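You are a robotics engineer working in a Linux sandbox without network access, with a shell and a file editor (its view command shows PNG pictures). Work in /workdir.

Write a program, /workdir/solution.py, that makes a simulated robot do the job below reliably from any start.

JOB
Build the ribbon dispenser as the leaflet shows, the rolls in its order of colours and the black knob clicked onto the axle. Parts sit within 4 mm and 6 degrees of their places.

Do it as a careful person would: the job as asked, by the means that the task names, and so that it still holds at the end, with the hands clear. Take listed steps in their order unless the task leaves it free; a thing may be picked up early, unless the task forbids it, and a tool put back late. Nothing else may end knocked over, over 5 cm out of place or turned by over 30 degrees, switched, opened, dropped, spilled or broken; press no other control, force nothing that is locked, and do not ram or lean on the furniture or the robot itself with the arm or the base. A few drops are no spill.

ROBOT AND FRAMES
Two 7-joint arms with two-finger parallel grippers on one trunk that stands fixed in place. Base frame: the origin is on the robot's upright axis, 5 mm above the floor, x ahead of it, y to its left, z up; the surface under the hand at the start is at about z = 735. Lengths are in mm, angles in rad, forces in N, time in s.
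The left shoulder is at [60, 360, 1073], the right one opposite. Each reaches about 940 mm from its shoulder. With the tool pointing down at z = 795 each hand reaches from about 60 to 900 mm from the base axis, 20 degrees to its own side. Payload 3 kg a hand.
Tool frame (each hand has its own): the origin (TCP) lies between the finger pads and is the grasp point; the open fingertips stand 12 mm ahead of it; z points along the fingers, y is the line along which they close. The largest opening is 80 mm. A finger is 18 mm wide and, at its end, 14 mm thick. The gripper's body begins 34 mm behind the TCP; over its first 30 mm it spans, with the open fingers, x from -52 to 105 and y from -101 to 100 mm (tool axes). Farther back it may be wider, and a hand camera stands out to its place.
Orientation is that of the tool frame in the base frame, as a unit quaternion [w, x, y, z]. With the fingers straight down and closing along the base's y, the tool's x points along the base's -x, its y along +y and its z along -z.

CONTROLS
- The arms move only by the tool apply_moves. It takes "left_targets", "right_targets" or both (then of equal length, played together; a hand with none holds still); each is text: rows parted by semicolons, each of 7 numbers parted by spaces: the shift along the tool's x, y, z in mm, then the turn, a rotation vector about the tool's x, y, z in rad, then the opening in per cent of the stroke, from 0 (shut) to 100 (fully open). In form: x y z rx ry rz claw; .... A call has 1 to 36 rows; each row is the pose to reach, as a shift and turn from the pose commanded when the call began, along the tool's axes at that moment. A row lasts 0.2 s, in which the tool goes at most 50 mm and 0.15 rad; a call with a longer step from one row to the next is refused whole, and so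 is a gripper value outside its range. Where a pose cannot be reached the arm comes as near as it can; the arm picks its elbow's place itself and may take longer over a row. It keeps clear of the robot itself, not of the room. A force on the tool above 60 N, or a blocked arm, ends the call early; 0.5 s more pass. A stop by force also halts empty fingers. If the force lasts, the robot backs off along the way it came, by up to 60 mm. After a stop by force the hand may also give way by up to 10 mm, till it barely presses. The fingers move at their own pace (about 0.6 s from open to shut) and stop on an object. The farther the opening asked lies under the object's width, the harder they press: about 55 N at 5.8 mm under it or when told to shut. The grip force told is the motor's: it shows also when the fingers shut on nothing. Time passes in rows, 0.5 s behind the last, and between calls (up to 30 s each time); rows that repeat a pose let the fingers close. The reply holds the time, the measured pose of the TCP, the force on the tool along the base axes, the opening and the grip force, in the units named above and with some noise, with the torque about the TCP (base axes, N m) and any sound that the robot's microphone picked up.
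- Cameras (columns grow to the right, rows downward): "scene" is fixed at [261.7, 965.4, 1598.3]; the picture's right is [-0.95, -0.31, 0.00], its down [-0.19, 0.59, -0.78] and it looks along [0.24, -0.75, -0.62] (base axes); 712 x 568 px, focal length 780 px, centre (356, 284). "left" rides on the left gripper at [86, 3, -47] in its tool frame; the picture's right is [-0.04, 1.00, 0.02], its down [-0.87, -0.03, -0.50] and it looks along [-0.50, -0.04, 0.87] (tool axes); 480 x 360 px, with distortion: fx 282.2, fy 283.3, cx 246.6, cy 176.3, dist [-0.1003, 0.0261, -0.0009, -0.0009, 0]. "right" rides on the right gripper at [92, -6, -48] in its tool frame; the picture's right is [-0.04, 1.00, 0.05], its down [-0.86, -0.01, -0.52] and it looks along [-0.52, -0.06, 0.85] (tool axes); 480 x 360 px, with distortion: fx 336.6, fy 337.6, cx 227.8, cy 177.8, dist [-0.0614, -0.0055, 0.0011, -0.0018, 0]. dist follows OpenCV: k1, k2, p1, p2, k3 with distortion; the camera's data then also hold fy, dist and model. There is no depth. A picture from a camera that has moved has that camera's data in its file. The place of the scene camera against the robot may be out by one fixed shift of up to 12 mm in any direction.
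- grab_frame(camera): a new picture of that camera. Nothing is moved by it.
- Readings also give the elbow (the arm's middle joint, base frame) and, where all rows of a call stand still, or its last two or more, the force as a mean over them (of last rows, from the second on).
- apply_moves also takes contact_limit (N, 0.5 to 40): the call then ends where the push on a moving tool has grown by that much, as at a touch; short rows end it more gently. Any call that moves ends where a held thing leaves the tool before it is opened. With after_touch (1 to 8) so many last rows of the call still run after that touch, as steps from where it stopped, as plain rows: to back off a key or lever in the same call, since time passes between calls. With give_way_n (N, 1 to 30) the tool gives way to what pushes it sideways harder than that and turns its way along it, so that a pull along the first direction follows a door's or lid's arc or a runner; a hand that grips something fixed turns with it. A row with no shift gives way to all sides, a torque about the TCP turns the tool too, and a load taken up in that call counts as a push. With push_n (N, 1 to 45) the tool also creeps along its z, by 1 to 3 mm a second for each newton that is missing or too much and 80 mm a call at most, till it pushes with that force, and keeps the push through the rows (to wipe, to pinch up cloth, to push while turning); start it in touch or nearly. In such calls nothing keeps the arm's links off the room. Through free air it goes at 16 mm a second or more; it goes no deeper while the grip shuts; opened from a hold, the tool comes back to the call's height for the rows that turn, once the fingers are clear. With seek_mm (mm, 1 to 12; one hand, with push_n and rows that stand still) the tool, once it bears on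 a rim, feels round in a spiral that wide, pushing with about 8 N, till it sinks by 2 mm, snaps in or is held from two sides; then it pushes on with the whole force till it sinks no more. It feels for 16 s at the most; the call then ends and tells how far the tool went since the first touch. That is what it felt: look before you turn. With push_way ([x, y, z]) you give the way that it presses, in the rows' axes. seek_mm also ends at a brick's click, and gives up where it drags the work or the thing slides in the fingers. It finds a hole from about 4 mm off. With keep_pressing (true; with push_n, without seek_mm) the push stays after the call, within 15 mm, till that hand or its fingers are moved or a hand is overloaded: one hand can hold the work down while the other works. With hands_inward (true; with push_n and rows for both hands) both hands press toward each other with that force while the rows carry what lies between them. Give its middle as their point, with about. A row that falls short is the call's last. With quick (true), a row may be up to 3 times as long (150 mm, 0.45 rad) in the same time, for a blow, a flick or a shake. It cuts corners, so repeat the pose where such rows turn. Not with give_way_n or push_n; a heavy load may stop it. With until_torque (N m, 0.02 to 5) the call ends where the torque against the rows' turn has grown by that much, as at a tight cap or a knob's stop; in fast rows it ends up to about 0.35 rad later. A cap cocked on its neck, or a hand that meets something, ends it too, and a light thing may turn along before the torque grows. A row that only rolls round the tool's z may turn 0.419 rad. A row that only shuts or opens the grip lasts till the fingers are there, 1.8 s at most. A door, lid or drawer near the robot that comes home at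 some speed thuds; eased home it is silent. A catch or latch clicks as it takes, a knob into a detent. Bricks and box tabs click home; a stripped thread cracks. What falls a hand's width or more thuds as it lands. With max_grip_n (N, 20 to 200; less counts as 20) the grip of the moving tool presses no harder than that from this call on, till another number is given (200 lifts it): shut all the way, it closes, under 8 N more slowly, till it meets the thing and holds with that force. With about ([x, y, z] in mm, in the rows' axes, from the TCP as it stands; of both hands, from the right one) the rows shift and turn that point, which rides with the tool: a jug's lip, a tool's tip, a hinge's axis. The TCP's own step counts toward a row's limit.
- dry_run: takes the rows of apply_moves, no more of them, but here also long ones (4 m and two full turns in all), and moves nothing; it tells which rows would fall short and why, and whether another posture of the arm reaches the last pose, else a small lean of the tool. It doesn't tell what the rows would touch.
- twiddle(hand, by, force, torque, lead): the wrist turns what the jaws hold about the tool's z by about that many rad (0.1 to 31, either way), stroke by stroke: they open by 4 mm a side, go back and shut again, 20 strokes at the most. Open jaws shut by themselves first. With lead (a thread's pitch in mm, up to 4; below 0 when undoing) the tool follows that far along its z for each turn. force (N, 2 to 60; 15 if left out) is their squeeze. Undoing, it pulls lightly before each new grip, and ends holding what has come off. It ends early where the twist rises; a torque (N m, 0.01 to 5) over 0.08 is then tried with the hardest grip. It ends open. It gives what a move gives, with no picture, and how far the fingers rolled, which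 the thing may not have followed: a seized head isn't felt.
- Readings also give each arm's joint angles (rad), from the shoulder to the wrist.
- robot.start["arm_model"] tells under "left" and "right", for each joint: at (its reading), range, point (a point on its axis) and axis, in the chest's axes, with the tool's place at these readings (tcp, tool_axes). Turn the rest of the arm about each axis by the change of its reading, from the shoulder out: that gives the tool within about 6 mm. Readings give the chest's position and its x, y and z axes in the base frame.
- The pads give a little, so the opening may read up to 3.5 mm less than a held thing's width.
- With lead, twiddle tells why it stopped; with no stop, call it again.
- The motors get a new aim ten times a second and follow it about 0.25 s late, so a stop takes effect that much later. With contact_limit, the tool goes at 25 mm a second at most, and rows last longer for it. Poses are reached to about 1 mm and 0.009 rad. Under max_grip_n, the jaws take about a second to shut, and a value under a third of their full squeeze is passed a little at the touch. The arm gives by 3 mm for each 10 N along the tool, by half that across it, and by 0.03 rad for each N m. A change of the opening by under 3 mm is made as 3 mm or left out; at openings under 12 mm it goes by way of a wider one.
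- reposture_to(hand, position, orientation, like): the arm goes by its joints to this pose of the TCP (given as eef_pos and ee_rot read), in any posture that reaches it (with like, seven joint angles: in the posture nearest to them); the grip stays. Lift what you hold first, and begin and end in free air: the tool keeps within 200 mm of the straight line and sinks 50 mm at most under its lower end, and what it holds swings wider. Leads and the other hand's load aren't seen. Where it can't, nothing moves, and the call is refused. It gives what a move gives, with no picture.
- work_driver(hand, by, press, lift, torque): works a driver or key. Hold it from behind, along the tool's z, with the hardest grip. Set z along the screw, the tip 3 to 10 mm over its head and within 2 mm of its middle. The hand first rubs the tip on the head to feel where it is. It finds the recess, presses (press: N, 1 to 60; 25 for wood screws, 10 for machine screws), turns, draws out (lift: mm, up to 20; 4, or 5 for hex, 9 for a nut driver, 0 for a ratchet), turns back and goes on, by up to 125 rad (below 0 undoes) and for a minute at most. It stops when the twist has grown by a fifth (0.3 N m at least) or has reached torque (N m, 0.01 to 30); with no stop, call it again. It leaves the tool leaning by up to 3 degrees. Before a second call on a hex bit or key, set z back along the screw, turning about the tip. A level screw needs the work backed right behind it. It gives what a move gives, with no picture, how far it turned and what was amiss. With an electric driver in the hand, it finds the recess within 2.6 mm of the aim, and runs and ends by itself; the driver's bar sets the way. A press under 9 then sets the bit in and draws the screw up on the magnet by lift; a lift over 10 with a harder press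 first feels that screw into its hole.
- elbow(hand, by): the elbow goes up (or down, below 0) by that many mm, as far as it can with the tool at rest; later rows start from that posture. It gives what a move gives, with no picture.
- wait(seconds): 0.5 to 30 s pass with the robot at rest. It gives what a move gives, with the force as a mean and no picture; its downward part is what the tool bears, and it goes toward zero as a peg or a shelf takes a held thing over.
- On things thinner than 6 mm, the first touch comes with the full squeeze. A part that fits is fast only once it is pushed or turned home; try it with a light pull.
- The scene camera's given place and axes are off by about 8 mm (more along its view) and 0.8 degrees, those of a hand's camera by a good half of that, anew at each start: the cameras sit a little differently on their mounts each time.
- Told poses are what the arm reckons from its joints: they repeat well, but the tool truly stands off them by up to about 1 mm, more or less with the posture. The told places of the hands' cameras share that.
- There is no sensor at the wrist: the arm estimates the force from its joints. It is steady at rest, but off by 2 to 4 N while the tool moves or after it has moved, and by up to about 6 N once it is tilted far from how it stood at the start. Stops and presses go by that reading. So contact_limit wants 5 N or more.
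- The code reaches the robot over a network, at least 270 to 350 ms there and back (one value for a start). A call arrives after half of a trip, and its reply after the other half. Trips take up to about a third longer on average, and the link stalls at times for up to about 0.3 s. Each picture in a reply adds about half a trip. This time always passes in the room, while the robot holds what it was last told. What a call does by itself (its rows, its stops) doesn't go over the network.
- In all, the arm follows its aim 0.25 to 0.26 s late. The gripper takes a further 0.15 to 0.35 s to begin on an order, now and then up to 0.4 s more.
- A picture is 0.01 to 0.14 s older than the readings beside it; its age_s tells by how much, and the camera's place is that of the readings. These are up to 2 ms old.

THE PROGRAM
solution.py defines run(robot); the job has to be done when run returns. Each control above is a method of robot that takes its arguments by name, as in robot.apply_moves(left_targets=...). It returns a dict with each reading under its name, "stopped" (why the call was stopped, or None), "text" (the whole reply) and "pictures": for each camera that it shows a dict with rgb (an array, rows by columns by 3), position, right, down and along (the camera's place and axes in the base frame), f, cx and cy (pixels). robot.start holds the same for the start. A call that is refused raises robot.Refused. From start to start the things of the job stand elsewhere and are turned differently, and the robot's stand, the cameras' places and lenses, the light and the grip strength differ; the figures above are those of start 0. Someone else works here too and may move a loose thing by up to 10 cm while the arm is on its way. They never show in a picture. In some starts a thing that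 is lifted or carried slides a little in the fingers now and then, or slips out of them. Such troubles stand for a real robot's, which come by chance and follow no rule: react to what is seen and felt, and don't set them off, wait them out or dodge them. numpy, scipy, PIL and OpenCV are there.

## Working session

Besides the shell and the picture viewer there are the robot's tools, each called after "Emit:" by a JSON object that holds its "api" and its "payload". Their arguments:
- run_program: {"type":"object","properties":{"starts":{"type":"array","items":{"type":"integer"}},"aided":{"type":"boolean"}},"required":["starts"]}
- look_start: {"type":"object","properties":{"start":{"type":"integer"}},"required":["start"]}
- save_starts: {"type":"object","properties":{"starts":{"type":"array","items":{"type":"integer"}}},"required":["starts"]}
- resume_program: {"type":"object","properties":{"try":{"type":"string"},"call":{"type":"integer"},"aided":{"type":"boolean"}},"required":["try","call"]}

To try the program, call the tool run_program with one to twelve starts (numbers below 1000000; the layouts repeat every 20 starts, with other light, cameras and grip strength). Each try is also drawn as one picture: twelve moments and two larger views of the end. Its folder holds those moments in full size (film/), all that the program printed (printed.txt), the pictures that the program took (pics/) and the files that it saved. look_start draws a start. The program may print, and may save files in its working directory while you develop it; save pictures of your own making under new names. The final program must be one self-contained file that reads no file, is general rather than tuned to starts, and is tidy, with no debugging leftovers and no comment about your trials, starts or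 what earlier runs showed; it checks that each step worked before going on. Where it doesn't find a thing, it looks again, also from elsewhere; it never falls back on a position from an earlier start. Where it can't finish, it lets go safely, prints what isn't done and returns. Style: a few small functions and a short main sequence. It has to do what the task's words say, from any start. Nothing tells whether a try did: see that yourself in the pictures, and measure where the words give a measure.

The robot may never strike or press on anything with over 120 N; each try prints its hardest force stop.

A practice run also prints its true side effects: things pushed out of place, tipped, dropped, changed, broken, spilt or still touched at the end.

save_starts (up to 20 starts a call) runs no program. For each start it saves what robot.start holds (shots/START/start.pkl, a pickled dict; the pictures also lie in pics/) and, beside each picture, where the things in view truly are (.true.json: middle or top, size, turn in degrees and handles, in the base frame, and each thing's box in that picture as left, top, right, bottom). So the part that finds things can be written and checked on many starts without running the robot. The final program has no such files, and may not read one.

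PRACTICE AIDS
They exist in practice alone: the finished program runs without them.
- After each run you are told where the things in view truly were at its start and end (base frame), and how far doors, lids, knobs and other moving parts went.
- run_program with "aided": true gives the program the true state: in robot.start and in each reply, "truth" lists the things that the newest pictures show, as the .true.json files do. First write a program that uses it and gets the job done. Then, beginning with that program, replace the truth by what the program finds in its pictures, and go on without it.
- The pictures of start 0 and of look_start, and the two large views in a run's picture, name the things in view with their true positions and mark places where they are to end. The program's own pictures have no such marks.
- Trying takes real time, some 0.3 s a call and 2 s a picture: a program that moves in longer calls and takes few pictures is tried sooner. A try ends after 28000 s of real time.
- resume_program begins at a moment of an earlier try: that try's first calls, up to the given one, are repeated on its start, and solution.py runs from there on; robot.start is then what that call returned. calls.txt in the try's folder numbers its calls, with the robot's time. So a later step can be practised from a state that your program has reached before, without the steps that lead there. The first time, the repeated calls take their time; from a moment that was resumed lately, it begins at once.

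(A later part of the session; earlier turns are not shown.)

Emit:
{"api": "run_program", "payload": {"starts": [206,200,219,203,209]}}

```text
start 206: the program ran to its end; ended at 2683 s after 1358 calls; force stops 0; side effects: none; picture: runs/052_start206/film.png
truly, at the start (base frame, mm): ribbon dispenser base middle [537.0, -13.0, 751.0], turned 9.0 degrees; ribbon roll middle [673.0, 305.0, 768.0], turned 160.0 degrees; ribbon roll middle [565.0, 277.0, 768.0], turned -143.0 degrees; ribbon roll middle [564.0, 326.0, 768.0], turned 157.0 degrees; ribbon roll middle [675.0, 256.0, 768.0], turned 142.0 degrees; ribbon roll middle [672.0, 354.0, 768.0], turned -179.0 degrees; ribbon roll middle [562.0, 375.0, 768.0], turned 159.0 degrees; wooden cheek middle [673.0, -210.0, 781.0], turned 90.0 degrees; wooden cheek middle [673.0, -285.0, 781.0], turned 89.0 degrees; steel axle middle [544.0, -263.0, 749.0], turned 169.0 degrees; wooden rail middle [474.0, -358.0, 752.0], turned 72.0 degrees; black end knob middle [674.0, -425.0, 744.0], turned -69.0 degrees; parts board middle [593.0, -256.0, 746.0], turned -91.0 degrees; parts board middle [616.0, 315.0, 749.0], turned -88.0 degrees; leaflet middle [902.0, 65.0, 869.0], turned -104.0 degrees
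truly, at the end (base frame, mm): ribbon dispenser base middle [594.0, 4.0, 751.0], turned -90.0 degrees; ribbon roll middle [602.0, 66.0, 771.0], turned -180.0 degrees; ribbon roll middle [602.0, 40.0, 771.0], turned 0.0 degrees; ribbon roll middle [602.0, 16.0, 771.0], turned 0.0 degrees; ribbon roll middle [602.0, -9.0, 771.0], turned 0.0 degrees; ribbon roll middle [602.0, -32.0, 771.0], turned 0.0 degrees; ribbon roll middle [602.0, -57.0, 771.0], turned 0.0 degrees; wooden cheek middle [601.0, 85.0, 785.0], turned 90.0 degrees; wooden cheek middle [602.0, -76.0, 785.0], turned 90.0 degrees; steel axle middle [602.0, 3.0, 770.0], turned -180.0 degrees; wooden rail middle [602.0, 5.0, 820.0], turned 90.0 degrees; black end knob middle [602.0, 99.0, 770.0], turned -180.0 degrees; parts board middle [617.0, 316.0, 749.0], turned -88.0 degrees; parts board middle [593.0, -256.0, 746.0], turned -91.0 degrees
Trying again, as the base has slipped in the fingers.
Trying again, as the left arm fell short (stopped in row 13 (left hand): the held thing left the tool; the commanded pose is now the measured one).
Trying again, as the left arm fell short (stopped in row 7 (left hand): the held thing left the tool; the commanded pose is now the measured one).
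Trying again, as the yellow roll was not found.
Trying again, as the yellow roll was not found.
Trying again, as the yellow roll was not found.
Trying again, as the right arm fell short (stopped in row 6 (right hand): the held thing left the tool; the commanded pose is now the measured one).
The ribbon dispenser is built.

start 200: the program ran to its end; ended at 1393 s after 683 calls; force stops 0; side effects: none; picture: runs/052_start200/film.png
truly, at the start (base frame, mm): ribbon dispenser base middle [602.0, 1.0, 749.0], turned -5.0 degrees; ribbon roll middle [639.0, 200.0, 763.0], turned 11.0 degrees; ribbon roll middle [540.0, 291.0, 765.0], turned -144.0 degrees; ribbon roll middle [537.0, 340.0, 765.0], turned -148.0 degrees; ribbon roll middle [543.0, 243.0, 765.0], turned -144.0 degrees; ribbon roll middle [645.0, 322.0, 765.0], turned -144.0 degrees; ribbon roll middle [648.0, 274.0, 765.0], turned -148.0 degrees; wooden cheek middle [665.0, -319.0, 779.0], turned 74.0 degrees; wooden cheek middle [645.0, -390.0, 779.0], turned 74.0 degrees; steel axle middle [557.0, -339.0, 752.0], turned 164.0 degrees; wooden rail middle [445.0, -380.0, 750.0], turned -107.0 degrees; black end knob middle [584.0, -369.0, 748.0], turned -49.0 degrees; parts board middle [592.0, 283.0, 747.0], turned -86.0 degrees; parts board middle [576.0, -342.0, 744.0], turned -106.0 degrees
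truly, at the end (base frame, mm): ribbon dispenser base middle [585.0, 26.0, 749.0], turned -95.0 degrees; ribbon roll middle [598.0, 85.0, 768.0], turned -5.0 degrees; ribbon roll middle [596.0, 60.0, 769.0], turned -5.0 degrees; ribbon roll middle [593.0, 36.0, 769.0], turned -5.0 degrees; ribbon roll middle [591.0, 13.0, 769.0], turned -5.0 degrees; ribbon roll middle [589.0, -11.0, 769.0], turned 175.0 degrees; ribbon roll middle [587.0, -36.0, 769.0], turned 175.0 degrees; wooden cheek middle [599.0, 104.0, 782.0], turned -95.0 degrees; wooden cheek middle [586.0, -54.0, 782.0], turned 85.0 degrees; steel axle middle [593.0, 24.0, 768.0], turned 175.0 degrees; wooden rail middle [593.0, 26.0, 816.0], turned -95.0 degrees; parts board middle [576.0, -341.0, 744.0], turned -106.0 degrees; parts board middle [593.0, 283.0, 747.0], turned -86.0 degrees
The ribbon dispenser is built.

start 219: the program ran to its end; ended at 1651 s after 821 calls; force stops 0; side effects: none; picture: runs/052_start219/film.png
truly, at the start (base frame, mm): ribbon dispenser base middle [756.0, 185.0, 760.0], turned -131.0 degrees; ribbon roll middle [796.0, 427.0, 777.0], turned -18.0 degrees; ribbon roll middle [686.0, 498.0, 777.0], turned -5.0 degrees; ribbon roll middle [798.0, 378.0, 777.0], turned -83.0 degrees; ribbon roll middle [687.0, 449.0, 777.0], turned 75.0 degrees; ribbon roll middle [795.0, 476.0, 777.0], turned 67.0 degrees; ribbon roll middle [688.0, 400.0, 777.0], turned 1.0 degrees; wooden cheek middle [892.0, -114.0, 791.0], turned 100.0 degrees; wooden cheek middle [899.0, -166.0, 791.0], turned 106.0 degrees; steel axle middle [789.0, -155.0, 762.0], turned -21.0 degrees; wooden rail middle [712.0, -177.0, 763.0], turned -113.0 degrees; black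 end knob middle [934.0, -210.0, 759.0], turned 44.0 degrees; parts board middle [814.0, -161.0, 755.0], turned -74.0 degrees; parts board middle [739.0, 438.0, 758.0], turned -89.0 degrees
truly, at the end (base frame, mm): ribbon dispenser base middle [684.0, 85.0, 760.0], turned -85.0 degrees; ribbon roll middle [686.0, 148.0, 781.0], turned -175.0 degrees; ribbon roll middle [688.0, 124.0, 780.0], turned 5.0 degrees; ribbon roll middle [690.0, 98.0, 780.0], turned 5.0 degrees; ribbon roll middle [693.0, 74.0, 780.0], turned 5.0 degrees; ribbon roll middle [695.0, 49.0, 781.0], turned 5.0 degrees; ribbon roll middle [697.0, 24.0, 781.0], turned -175.0 degrees; wooden cheek middle [684.0, 166.0, 794.0], turned 95.0 degrees; wooden cheek middle [699.0, 6.0, 794.0], turned 95.0 degrees; steel axle middle [691.0, 85.0, 780.0], turned -175.0 degrees; wooden rail middle [692.0, 86.0, 829.0], turned 95.0 degrees; black end knob middle [682.0, 180.0, 780.0], turned -175.0 degrees
Trying again, as the purple roll has slipped in the fingers.
The ribbon dispenser is built.

start 203: the program ran to its end; ended at 3650 s after 1912 calls; force stops 0; side effects: none; picture: runs/052_start203/film.png
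truly, at the start (base frame, mm): ribbon dispenser base middle [608.0, 47.0, 746.0], turned -18.0 degrees; ribbon roll middle [714.0, 209.0, 764.0], turned 168.0 degrees; ribbon roll middle [605.0, 301.0, 765.0], turned 131.0 degrees; ribbon roll middle [611.0, 355.0, 764.0], turned 174.0 degrees; ribbon roll middle [725.0, 315.0, 764.0], turned 174.0 degrees; ribbon roll middle [720.0, 262.0, 764.0], turned 174.0 degrees; ribbon roll middle [600.0, 249.0, 764.0], turned 174.0 degrees; wooden cheek middle [764.0, -224.0, 779.0], turned 86.0 degrees; wooden cheek middle [758.0, -306.0, 779.0], turned 86.0 degrees; steel axle middle [655.0, -283.0, 745.0], turned 9.0 degrees; wooden rail middle [547.0, -285.0, 750.0], turned 107.0 degrees; black end knob middle [767.0, -377.0, 745.0], turned 12.0 degrees; parts board middle [660.0, 282.0, 744.0], turned -96.0 degrees; parts board middle [673.0, -269.0, 741.0], turned -94.0 degrees; folded blue t-shirt middle [608.0, 698.0, 762.0], turned -87.0 degrees
truly, at the end (base frame, mm): ribbon dispenser base middle [615.0, 13.0, 746.0], turned -95.0 degrees; ribbon roll middle [629.0, 80.0, 769.0], turned 175.0 degrees; ribbon roll middle [626.0, 52.0, 769.0], turned 175.0 degrees; ribbon roll middle [624.0, 26.0, 769.0], turned 175.0 degrees; ribbon roll middle [622.0, -2.0, 769.0], turned -5.0 degrees; ribbon roll middle [619.0, -28.0, 769.0], turned -5.0 degrees; ribbon roll middle [617.0, -53.0, 768.0], turned -5.0 degrees; wooden cheek middle [615.0, -74.0, 783.0], turned 85.0 degrees; wooden cheek middle [630.0, 100.0, 783.0], turned 85.0 degrees; steel axle middle [623.0, 12.0, 767.0], turned -5.0 degrees; wooden rail middle [746.0, -23.0, 737.0], turned 108.0 degrees; black end knob middle [673.0, -39.0, 742.0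], turned -58.0 degrees; parts board middle [661.0, 282.0, 744.0], turned -96.0 degrees
Trying again, as the left arm fell short (stopped in row 5 (left hand): the held thing left the tool; the commanded pose is now the measured one).
Trying again, as the right arm fell short (stopped in row 7 (right hand): the held thing left the tool; the commanded pose is now the measured one).
Trying again, as the knob is not where it was seen.
Trying again, as the knob is not where it was seen.
Trying again, as the knob is not where it was seen.
Trying again, as the knob is not where it was seen.
Trying again, as the knob is not where it was seen.
Not finished, as the knob is not where it was seen. Not in place: knob, rail.

start 209: the program ran to its end; ended at 1421 s after 676 calls; force stops 0; side effects: none; picture: runs/052_start209/film.png
truly, at the start (base frame, mm): ribbon dispenser base middle [727.0, -8.0, 746.0], turned 129.0 degrees; ribbon roll middle [626.0, 275.0, 764.0], turned -1.0 degrees; ribbon roll middle [627.0, 327.0, 764.0], turned -1.0 degrees; ribbon roll middle [624.0, 223.0, 764.0], turned -1.0 degrees; ribbon roll middle [742.0, 298.0, 764.0], turned -1.0 degrees; ribbon roll middle [740.0, 246.0, 764.0], turned -1.0 degrees; ribbon roll middle [739.0, 194.0, 764.0], turned -1.0 degrees; wooden cheek middle [784.0, -239.0, 779.0], turned 77.0 degrees; wooden cheek middle [765.0, -317.0, 779.0], turned 77.0 degrees; steel axle middle [667.0, -246.0, 750.0], turned -23.0 degrees; wooden rail middle [542.0, -284.0, 747.0], turned -73.0 degrees; black end knob middle [701.0, -374.0, 746.0], turned -96.0 degrees; parts board middle [681.0, 260.0, 744.0], turned -91.0 degrees; parts board middle [689.0, -268.0, 741.0], turned -103.0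 degrees; leaflet middle [1006.0, -90.0, 864.0], turned -104.0 degrees
truly, at the end (base frame, mm): ribbon dispenser base middle [624.0, 14.0, 746.0], turned -90.0 degrees; ribbon roll middle [631.0, 80.0, 768.0], turned -180.0 degrees; ribbon roll middle [632.0, 53.0, 768.0], turned 0.0 degrees; ribbon roll middle [632.0, 26.0, 768.0], turned -180.0 degrees; ribbon roll middle [632.0, 0.0, 768.0], turned -180.0 degrees; ribbon roll middle [632.0, -25.0, 768.0], turned 0.0 degrees; ribbon roll middle [632.0, -51.0, 768.0], turned -180.0 degrees; wooden cheek middle [632.0, -71.0, 783.0], turned 90.0 degrees; wooden cheek middle [631.0, 100.0, 783.0], turned -90.0 degrees; steel axle middle [631.0, 13.0, 767.0], turned -180.0 degrees; wooden rail middle [632.0, 15.0, 820.0], turned -90.0 degrees; black end knob middle [631.0, 115.0, 767.0], turned -180.0 degrees
The ribbon dispenser is built.
```

View /workdir/runs/052_start203/film.png

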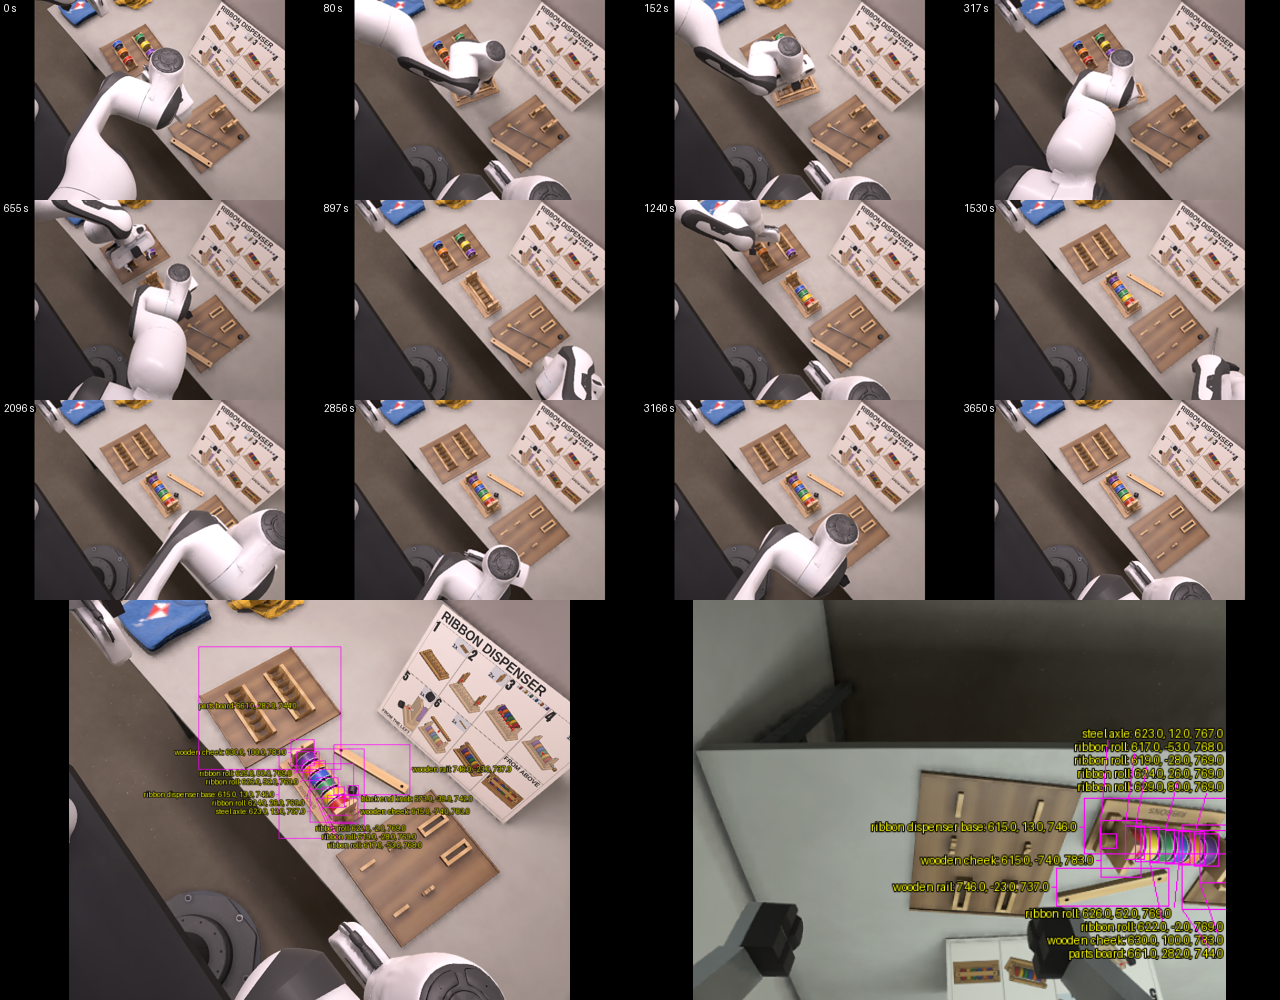

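```bash
cd /workdir && ls runs/052_start203 && ls runs/052_start203/pics | wc -l && grep -n -i "left the tool\|heard\|thud" runs/052_start203/calls.txt | cut -c1-250 | head -30; head -c 1200 runs/052_start203/calls.txt; grep -n "not where it was seen" src/*.py
```

```text
calls.txt
film
film.png
pics
printed.txt
solution.py
1098
1 1.6 s apply_moves
2 3.4 s reposture_to
3 6.0 s apply_moves
4 7.7 s reposture_to
5 8.7 s apply_moves
6 9.1 s grab_frame
7 11.1 s apply_moves
8 11.4 s grab_frame
9 14.6 s apply_moves
10 14.9 s grab_frame
11 17.6 s apply_moves
12 17.9 s grab_frame
13 19.8 s apply_moves
14 20.2 s grab_frame
15 23.0 s apply_moves
16 24.8 s reposture_to
17 25.8 s apply_moves
18 26.1 s grab_frame
19 28.1 s apply_moves
20 28.4 s grab_frame
21 30.8 s apply_moves
22 31.1 s grab_frame
23 33.2 s apply_moves
24 33.6 s grab_frame
25 35.5 s apply_moves
26 35.8 s grab_frame
27 38.4 s apply_moves
28 40.9 s reposture_to
29 53.8 s dry_run
30 56.2 s apply_moves
31 58.5 s apply_moves
32 60.1 s apply_moves
33 60.4 s grab_frame
34 60.9 s dry_run
35 63.9 s apply_moves
36 64.2 s grab_frame
37 64.8 s dry_run
38 67.6 s apply_moves
39 67.9 s grab_frame
40 68.4 s dry_run
41 71.1 s apply_moves
42 71.4 s grab_frame
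43 71.9 s dry_run
44 74.0 s apply_moves
45 74.3 s grab_frame
46 74.8 s dry_run
47 78.5 s apply_moves
48 79.9 s apply_moves
49 80.2 s grab_frame
50 80.7 s dry_run
51 84.6 s apply_moves
52 85.8 s apply_moves
53 86.1 s grab_frame
54 89.5 s apply_moves
55 92.0 s apply_moves
56 93.8 s apply_moves
57 95.6 s reposture_to
5src/65_track.py:49:        raise Trouble("the base is not where it was seen")
src/80_hand.py:34:        raise Trouble(f"the {part.name} is not where it was seen")
src/90_steps.py:20:            raise Trouble("the base is not where it was seen")
```

```bash
cd /workdir && cat src/65_track.py
```

```text
# ---------------------------------------------------------------- keeping track of parts

# By how much a body may have moved: lying, along the room's axes; held, along the tool's.
NUDGED, PUSHED = (3, 3, 0.02, 2e-4, 2e-4, 0.03), (10, 10, 0.02, 2e-4, 2e-4, 0.1)
FIRM, SLID = (0.15, 0.15, 0.15, 0.003, 0.003, 0.003), (6, 0.1, 10, 0.002, 0.25, 0.002)


def follow(bench, body, views):
    """Fit a body near its supposed pose, or farther off if that is clearly better; false if it does not show."""
    before = body.pose
    pivot, near, far = (body.holder.pose, FIRM, SLID) if body.held else (shift(*before[:3, 3]), NUDGED, PUSHED)
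    axes, origin = np.split((inv(before) @ pivot)[:3], [3], axis=1)
    about_pivot = np.block([[axes, np.cross(origin, axes, axis=0)], [0 * axes, axes]])
    spread = np.linspace(0.1, 1.2, 3000)[:, None] * far
    moves = np.array([twist(six) for six in np.random.default_rng(0).normal(0, spread)])
    locate(body, pivot @ moves @ inv(pivot) @ before, views, about_pivot * far, bench.things)
    least = 0.55 if body is bench.base else 0.4
    doubt = 0.1 + 0.15 * body.held * ramp(gap(pivot, body.pose @ inv(before) @ pivot)[0], 10, 25)
    trials = [(least, before), (body.support - doubt if body.support > 0.6 else 0, body.pose)]
    body.pose = before
    fit({body: about_pivot * near}, views, bench.things)
    log("   follow", body, trials[1][0], between(before, trials[1][1]))
    borne_out, pose = max(*trials, (body.support, body.pose), key=lambda trial: trial[0])
    body.pose = before @ twist(between(before, pose) * [1, 1, 1, not body.round, 1, 1])
    return borne_out > least


def at_seat(bench, part, short):
    """The pose of a part that is so many mm short of its seat."""
    return bench.base.pose @ shift(*(-short * part.way_in)) @ part.seat


def shortfall(bench, part):
    return -between(at_seat(bench, part, 0), part.pose)[:3] @ part.way_in


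def entered(bench, part):
    short = shortfall(bench, part)
    return part is not bench.base and abs(short) < part.lead and gap(at_seat(bench, part, short), part.pose)[0] < 10


def inspect(bench, part):
    """Look whether a part sits in its place, or else how far short of it; false if it is not in the dispenser."""
    shorts = np.unique(np.maximum(shortfall(bench, part) + np.arange(-16, 17, 4), 0))
    point, trials = carry(at_seat(bench, part, np.median(shorts)), part.landmark), []
    part.pass_to(bench.base)
    views = bench.look_around(bench.nearest(point), point, (-40, 40), 170, bench.besides(part))
    if not follow(bench, bench.base, views):
        raise Trouble("the base is not where it was seen")
    for short, leeway, favour in [(0, np.diag(FIRM) * 2, 0.1), *[(short, LOOSE / 4, 0) for short in shorts]]:
        part.pose = at_seat(bench, part, short)
        fit({part: leeway}, views, bench.things, (4, 3, 2, 2))
        trials.append((part.support + favour - max(short - shorts[0], 0) / 200, part.pose))
    borne_out, part.pose = max(trials, key=lambda trial: trial[0])
    off = between(part.seat, part.offset) * [1, 1, 1, not part.round, 1, 1]
    log("check", part, bench.base.support, off, [round(float(t[0]), 2) for t in trials], views)
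    seated = borne_out > 0.55 and np.linalg.norm(off[:3]) < 3.5 and np.degrees(np.linalg.norm(off[3:])) < 5.5
    part.offset, part.done = part.seat if seated else part.offset, seated and not part.needs_snap
    return borne_out > 0.55


def seek(bench, part):
    """Look closely at a part: where it was thought to be first, then farther and farther off while in doubt."""
    def certain_from(distance, radius):
        spot = np.r_[carry(part.pose, 0.4 * part.landmark)[:2], bench.table + 25]
        views = bench.look_around(bench.nearest(spot), spot, (-75, 0, 75), distance, bench.besides(part))
        for board in bench.boards:
            if np.linalg.norm(board.pose[:3, 3] - spot) < 200:
                follow(bench, board, views)
        matches.append((find(bench, part, views, radius, postures) * (part.support + part.score), part.pose))
        return matches[-1][0] > CERTAIN

    postures, matches = (*part.rests * 3, *part.leanings), []
    part.pass_to(None)
    if not certain_from(180, 25):
        for radius in (0, 300, 600):
            if (not radius or find(bench, part, sweep(bench, radius / 8), radius, postures)) and certain_from(290, 150):
                break
        merit, part.pose = max(matches, key=lambda match: match[0])
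        if not merit:
            raise Trouble(f"the {part.name} was not found")
        certain_from(180, 25)
    if isinstance(part, Knob) and hole_is_behind(bench, part):
        part.pose = part.pose @ HALF_TURN
    part.settle(bench.relief(part))


def hole_is_behind(bench, knob):
    """Look at one end of the knob; true if its hole is at the other end than supposed."""
    axis, centre = knob.pose[:3, 0], knob.pose[:3, 3]
    view = bench.look(bench.nearest(centre), centre, [e * axis - 1.1 * Z for e in BOTH], past=bench.besides(knob))
    end = np.sign((view.pose[:3, 3] - centre) @ axis)
    rings = [carry(knob.pose @ spin, bench.scale * np.array([(8.5 * end, 2, 0), (8.5 * end, 7, 0)])) for spin in SPINS]
    middle, around = view.image.mean(2)[view.index(view.project(rings))].T
    log("   hole", end, unit(view.pose[:3, 3] - centre) @ axis, middle.min() / np.median(around))
    return (middle.min() < 0.6 * np.median(around)) != (end > 0)


def find_again(bench, part):
    if not part.held and not (entered(bench, part) and inspect(bench, part)):
        seek(bench, part)


def take_stock(bench):
    """Look over the whole table, and find anew whatever is no longer where it was."""
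    views = sweep(bench)
    for thing in bench.things:
        if not thing.held and thing is not bench.base and support(thing, views, bench.things) < 0.3:
            with contextlib.suppress(Trouble):
                find_again(bench, thing) if isinstance(thing, Part) else find_fixture(bench, thing, views)
```

```bash
cd /workdir && cat src/80_hand.py
```

```text
# ---------------------------------------------------------------- handling parts

TOUCH, CREEP = 11, 0.04


def hover(bench, arm, *path):
    bench.travel(arm, bench.above(shift(z=55) @ path[0]), *path)


def lower(arm, pose, further=0):
    """Go down to a pose or a little further, slowly over the last stretch; a touch ends it."""
    if arm.move(shift(z=8) @ pose, contact_limit=TOUCH):
        arm.move(shift(z=-further) @ pose, stride=CREEP, contact_limit=TOUCH)


def way_out(bench, part):
    """The shift that draws a part out of the dispenser, if it is in there."""
    depth = part.lead - shortfall(bench, part) if entered(bench, part) else 0
    return shift(*(bench.base.pose[:3, :3] @ part.way_in * -depth))


def pick(bench, part, move):
    """Look at a part once more from above, then take it and lift it."""
    arm, expected = move.arm, part.pose
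    arm.opening = STROKE
    hover(bench, arm, move.start)
    views = [bench.picture(arm)]
    if part.holder:
        follow(bench, part.holder, views)
    there = follow(bench, part, views)
    tool, arm.opening = part.pose @ inv(expected) @ move.start, move.width + PLAY
    log("pick", part, gap(move.start, tool))
    if not there or max(gap(move.start, tool)) > 5:
        raise Trouble(f"the {part.name} is not where it was seen")
    arm.go(shift(z=50) @ tool)
    arm.missed.append(tool)
    lower(arm, tool)
    arm.verify(tool)
    off_centre, out = twist(between(tool, arm.pose) * [1, 0, 1, 0, 1, 0]), way_out(bench, part) @ tool
    arm.grip(0)
    if abs(arm.width - move.width) > 4:
        raise Trouble(f"the fingers did not close on the {part.name}")
    arm.missed.pop()
    part.holder, part.offset, part.width = arm, inv(off_centre) @ move.offset, round(arm.width)
    arm.go(out, shift(z=30) @ out, stride=0.2)


def release(arm, part):
    part.pass_to(None)
    arm.grip(arm.width + PLAY)
    arm.move(shift(z=40) @ arm.aim, stride=0.3)
    arm.opening = STROKE


def side_views(bench, arm, part):
    """The other hand's pictures of a free end of a held part."""
    other, grip, views = arm.other, arm.pose[:3, 3], []
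    end = max(part.corners, key=lambda c: np.linalg.norm(c - grip) - 1.2 * np.linalg.norm((c - other.shoulder)[:2]))
    for directions in part.watched:
        with contextlib.suppress(Trouble):
            views.append(bench.look(other, 0.7 * end + 0.3 * part.pose[:3, 3], directions @ part.pose[:3, :3].T,
                                    past=[arm.hand(), *bench.besides(part)]))
    return views


def grip_holds(bench, arm, part, views):
    """Measure how a part sits in the fingers now; true if it has not slid far."""
    if abs(arm.width - part.width) > 2.5:
        raise Trouble(f"the {part.name} has slipped in the fingers")
    if isinstance(part, Knob):  # the fingers hide too much of it
        log("grip", part, arm.width)
        return True
    before = part.pose
    in_doubt = not follow(bench, part, views) or max(gap(before, part.pose)) > 1.5
    log("grip", part, between(before, part.pose), len(views), arm.width)
    if in_doubt and len(views) == 1:
        part.pose = before
        follow(bench, part, views + side_views(bench, arm, part))
        bench.park(arm.other)
        log("grip2", part, between(before, part.pose))
    return max(gap(before, part.pose)) < 4


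def fetch(bench, part, path, arms):
    """Bring a part above the start of a path, held by one of the arms so that it can follow it; returns that arm."""
    if part.holder in bench.boards:
        seek(bench, part)
    for _ in range(10):
        move = part.move = plan(bench, part, path, arms)
        log("plan", part.name, move)
        arm = move.arm
        bench.park(arm.other)
        if part.held:
            part.offset = move.offset
        else:
            pick(bench, part, move)
        hover(bench, arm, path[0] @ inv(move.offset) if move.lies is None else move.end, move.end)
        if grip_holds(bench, arm, part, [bench.picture(arm)]):
            if move.lies is None:
                return arm
            lay_down(bench, arm, part, move)
    raise Trouble(f"the {part.name} could not be turned into the right grasp")


def lay_down(bench, arm, part, move):
    lower(arm, move.end, 1)
    release(arm, part)
    part.pose, part.stays = move.lies, (*part.stays, move.lies[:3, 3])
    seek(bench, part)


def set_aside(bench, arm, part):
    """Put a part down on a free spot by touch, tilted just as it hangs in the fingers."""
    relief, turns = bench.relief(part), [turn(Z, yaw) @ frame(part.pose[:3, :3]) for yaw in range(-90, 91, 30)]
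    places = free_places(bench, part, relief.grown(15), turns, 25)
    tools = places @ inv(part.offset)
    costs = (effort(arm, relief, shift(z=8) @ tools[:, None], part.width)[:, 0] + 20 * in_the_lane(bench, part, places)
             + np.linalg.norm(tools[:, :3, 3] - MIDDLE, axis=1) / 100 - 4 * tools[:, :3, 1] @ arm.pose[:3, 1])
    tool = tools[cheapest(costs, part)]
    bench.park(arm.other)
    hover(bench, arm, tool)
    lower(arm, tool, 10)
    release(arm, part)


def nudge(bench, part):
    """Shift a part along the ground with the shut fingers, to where they can get round it."""
    costs, arms, paths = zip(*pushes(bench, part), (np.inf, None, None))
    choice, = cheapest(np.array(costs), part)
    arm, (start, *_, end) = arms[choice], paths[choice]
    log("nudge", part, start[:3, 3], end[:3, 3])
    bench.park(arm.other)
    arm.opening = 0
    hover(bench, arm, start, end)
    lower(arm, start)
    arm.verify(start)
    arm.move(end, stride=0.1, contact_limit=TOUCH)
    arm.move(bench.above(arm.aim), stride=0.3)
    arm.opening, part.pose = STROKE, end @ inv(start) @ part.pose
    seek(bench, part)


def withdraw(bench, arm):
    """Lift a hand out from among the things; it keeps only what it is known to hold."""
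    if bench.load(arm) and arm.width < 2.5:
        bench.load(arm).pass_to(None)
    if bench.load(arm):
        arm.move(way_out(bench, bench.load(arm)) @ arm.aim, stride=0.2)
    else:
        arm.grip(arm.width + 8)
    arm.move(bench.above(arm.aim), stride=0.3)
    if not bench.load(arm):
        arm.opening = STROKE
```

```bash
cd /workdir && cat src/90_steps.py
```

```text
# ---------------------------------------------------------------- the leaflet's steps

AXLE_SHORT = 15.0
TRIES = 7
HARDEST_SQUEEZE = 52


def line_up(bench, part, arms, short=0):
    """Fetch a part and hold it just before its way in, measured against the base; returns the arm."""
    for _ in range(3):
        path = [at_seat(bench, part, off) for off in np.linspace(part.lead, short, 2 + int(part.lead / 20))]
        arm, before = fetch(bench, part, path, arms), bench.base.pose
        arm.go(at_seat(bench, part, part.lead + 3) @ inv(part.offset), contact_limit=TOUCH)
        views = [bench.picture(arm)]
        if part.snug or support(bench.base, views, bench.things) < 0.5:
            views += side_views(bench, arm, part)
        there = follow(bench, bench.base, views)
        log("sight", bench.base, between(before, bench.base.pose))
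        if not there or max(gap(before, bench.base.pose)) > 6:
            raise Trouble("the base is not where it was seen")
        if len(views) == 1 or grip_holds(bench, arm, part, views):
            return arm
    raise Trouble(f"the {part.name} keeps sliding in the fingers")


def steer(bench, arm, part, steps):
    """Take a held part gently through poses given against its seat, making up for the sag at its leading end."""
    tip = carry(part.offset, part.way_in * (part.shape.corners @ part.way_in).max())
    sag = (carry(arm.aim, tip) - carry(arm.pose, tip)) @ bench.base.pose[:3, :3] * (part.way_in == 0)
    seat = at_seat(bench, part, 0) @ shift(*sag)
    arm.move(*[seat @ step @ inv(part.offset) for step in steps], stride=0.07, contact_limit=TOUCH)


def goes_in(bench, arm, part, steps):
    """Steer a part through the steps; false if it bears on a rim instead, and then it is drawn back."""
    steer(bench, arm, part, steps[:1])
    log("   at", between(at_seat(bench, part, 0), part.pose))
    steer(bench, arm, part, steps)
    follow(bench, bench.base, [bench.picture(each) for each in bench.arms if gap(each.aim, each.home)[0] > 5])
    log("in", between(at_seat(bench, part, 0), part.pose), bench.base)
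    caught = shortfall(bench, part) + steps[-1][:3, 3] @ part.way_in < part.caught
    if not caught:
        arm.move(shift(*(bench.base.pose[:3, :3] @ part.way_in * -10)) @ arm.aim, stride=0.1)
    return caught


def feed(bench, arm, part, steps):
    """Get a part through the steps, if need be a little to one side of them."""
    if not any(goes_in(bench, arm, part, aside @ steps) for aside in part.asides):
        raise Trouble(f"the {part.name} did not go in")


def confirm(bench, part):
    inspect(bench, part)
    if not part.done:
        raise Trouble(f"the {part.name} is not home")


def set_out(bench, base):
    """Stand the base with its lettering toward the robot, where both hands can work on it."""
    site = building_site(bench)
    arm = fetch(bench, base, [site], bench.arms)
    lower(arm, site @ inv(base.offset), 2)
    release(arm, base)
    seek(bench, base)
    if max(gap(site, base.pose)) > 12:
        raise Trouble("the base does not stand where it was put")
    base.done = True


def put_in(bench, part):
    """Lower a cheek into its slot, a roll into its pocket or the rail onto the pins."""
    arm = line_up(bench, part, bench.arms)
    feed(bench, arm, part, part.entry)
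    release(arm, part)
    confirm(bench, part)


def make_way(bench, part):
    """Lay a part elsewhere because it is in the lane of the axle."""
    set_aside(bench, fetch(bench, part, [shift(z=40) @ part.pose], bench.arms), part)
    part.stays = (part.pose[:3, 3],)
    seek(bench, part)


def thread(bench, axle):
    """Push the axle through the cheeks and rolls while the left camera watches the base."""
    if not entered(bench, axle) or shortfall(bench, axle) > AXLE_SHORT + 4:
        arm, base = line_up(bench, axle, [bench.right], AXLE_SHORT), bench.base
        bench.look(bench.left, carry(base.pose, (-70, 0, 20)), [base.pose[:3, 0] - Z])
        for start, end in ((axle.lead, axle.lead - 25), (32, AXLE_SHORT)):
            feed(bench, arm, axle, [shift(start), shift(end)])
        release(arm, axle)
    with backing(bench, bench.right, axle):
        follow(bench, bench.base, [bench.picture(arm) for arm in bench.arms])
    confirm(bench, axle)


@contextlib.contextmanager
def backing(bench, arm, part):
    """Push the axle or the knob lightly home with the tip of the shut fingers, and stay behind it meanwhile."""
    rear = turn(Z, heading(part.way_in)) @ shift((part.shape.corners @ part.way_in).min())
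    stances = np.array([rear @ aimed(0, lean) @ shift(9, 0, -10) for lean in (-30, -25, -20)])
    path = np.array([at_seat(bench, part, short) for short in (shortfall(bench, part) + 12, -1)])
    costs = effort(arm, bench.relief(part), (path @ stances[:, None])[:, :, None], 0).max((1, 2))
    start, end = path @ stances[cheapest(costs + np.arange(len(stances)), part)]
    arm.opening = 0
    hover(bench, arm, start, end)
    arm.go(start, contact_limit=TOUCH)
    arm.move(end, stride=0.07, contact_limit=TOUCH)
    log("backed", costs)
    part.holder, part.offset = bench.base, part.seat
    yield
    arm.go(start, shift(z=50) @ start, stride=0.3)
    arm.opening = STROKE


def squeeze(bench, knob, snaps):
    """Move the hands toward each other along the axle, step by step, until the knob has snapped on."""
    left, right = bench.arms
    way, starts = bench.base.pose[:3, 0], (left.aim, right.aim)

    def advance(distance):
        goal = shift(*(-distance * way)) @ starts[1]
        whole = left.send([shift(*(distance * way)) @ starts[0]] * 2, **right.rows([goal] * 2))
        right.read(left.reply)
        right.aim = goal if whole else right.pose
        log("   squeeze", distance, left.reply["left_wrist_force"], left.reply["right_wrist_force"], between(at_seat(bench, knob, 0), knob.pose), left.snaps)
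        return whole and abs(left.reply["left_wrist_force"] @ way) < HARDEST_SQUEEZE

    for distance in np.arange(1.5, 26, 1.5):
        if left.snaps > snaps or not advance(distance):
            break
    knob.needs_snap = left.snaps == snaps
    advance(0)


def press_on(bench, knob, axle):
    """Press the knob onto the axle's tip while the right hand holds against the axle's head."""
    arm = line_up(bench, knob, [bench.left], 2)
    snaps = arm.snaps
    for aside in (SAME, *knob.asides):
        with backing(bench, bench.right, axle):
            if goes_in(bench, arm, knob, aside @ knob.entry):
                squeeze(bench, knob, snaps)
                return release(arm, knob)
    raise Trouble("the knob did not go on")


def click_on(bench, knob):
    """Put the knob on the axle, or squeeze it again if it sits there and has not snapped."""
    axle, = [thing for thing in bench.things if isinstance(thing, Axle)]
    if knob.held or not entered(bench, knob):
        press_on(bench, knob, axle)
    elif knob.needs_snap:
        with backing(bench, bench.right, axle), backing(bench, bench.left, knob):
            squeeze(bench, knob, bench.left.snaps)
    confirm(bench, knob)


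STEPS = {Base: set_out, Cheek: put_in, Roll: put_in, Axle: thread, Knob: click_on, Rail: put_in}


def recover(bench, part, thorough):
    """After a step has failed: get the hands clear and find out anew how things lie.

    A thorough recovery also puts the part down, looks over the whole table and rules out the last move.
    """
    for arm in bench.arms:
        withdraw(bench, arm)
    if part.held and (thorough or abs(part.holder.width - part.width) > 2.5):
        set_aside(bench, part.holder, part)
    find_again(bench, bench.base)
    if thorough:
        take_stock(bench)
        if part.move:
            part.move.arm.missed.append(part.move.end)
    if part is not bench.base:
        find_again(bench, part)
    if not part.holder and np.isinf(hindrance(bench, bench.relief(part), part, part.pose)):
        nudge(bench, part)


def next_step(bench, part, *later):
    """The step for the first of the missing parts, unless a later part has to make way for it."""
    for other in later if isinstance(part, Axle) and not part.held else ():
        if not other.stays and in_the_lane(bench, other, other.pose[None]):
            return make_way, other
    return STEPS[type(part)], part


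def build(bench, parts):
    """Do the first step that is not yet done, until all are; after one that failed, look first how things lie."""
    failures, failed = collections.Counter(), None
    while missing := [part for part in parts if not part.done]:
        step, part = next_step(bench, *missing)
        try:
            if failed:
                recover(bench, failed, thorough=failures[failed] % 2 == 0)
            else:
                bench.park(*bench.arms)
                checkpoint(bench)
                step(bench, part)
                bench.left.missed, bench.right.missed = [], []
            failed = None
        except (Trouble, bench.robot.Refused) as trouble:
            log("TROUBLE", trouble)
            failed = failed or part
            if isinstance(trouble, NoWay):
                bench.left.missed, bench.right.missed, failed.move = [], [], None
            failures[failed] += 1
            if failures[failed] == TRIES:
                raise
            print(f"Trying again, as {trouble}.")


def stand_clear(bench):
    """Put down whatever the hands still hold and take them home."""
    for arm in bench.arms:
        with contextlib.suppress(Trouble, bench.robot.Refused):
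            withdraw(bench, arm)
            if bench.load(arm):
                set_aside(bench, arm, bench.load(arm))
            bench.park(arm)


def persist(step, bench):
    for _ in range(2):
        with contextlib.suppress(Trouble, bench.robot.Refused):
            return step(bench)
        log("TROUBLE in survey")
    return step(bench)


def run(robot):
    bench, parts = Bench(robot), []
    try:
        parts = persist(survey, bench)
        build(bench, [bench.base, *parts])
        print("The ribbon dispenser is built.")
    except (Trouble, robot.Refused) as trouble:
        missing = ", ".join(part.name for part in parts if not part.done) or "all parts"
        print(f"Not finished, as {trouble}. Not in place: {missing}.")
    finally:
        stand_clear(bench)
```

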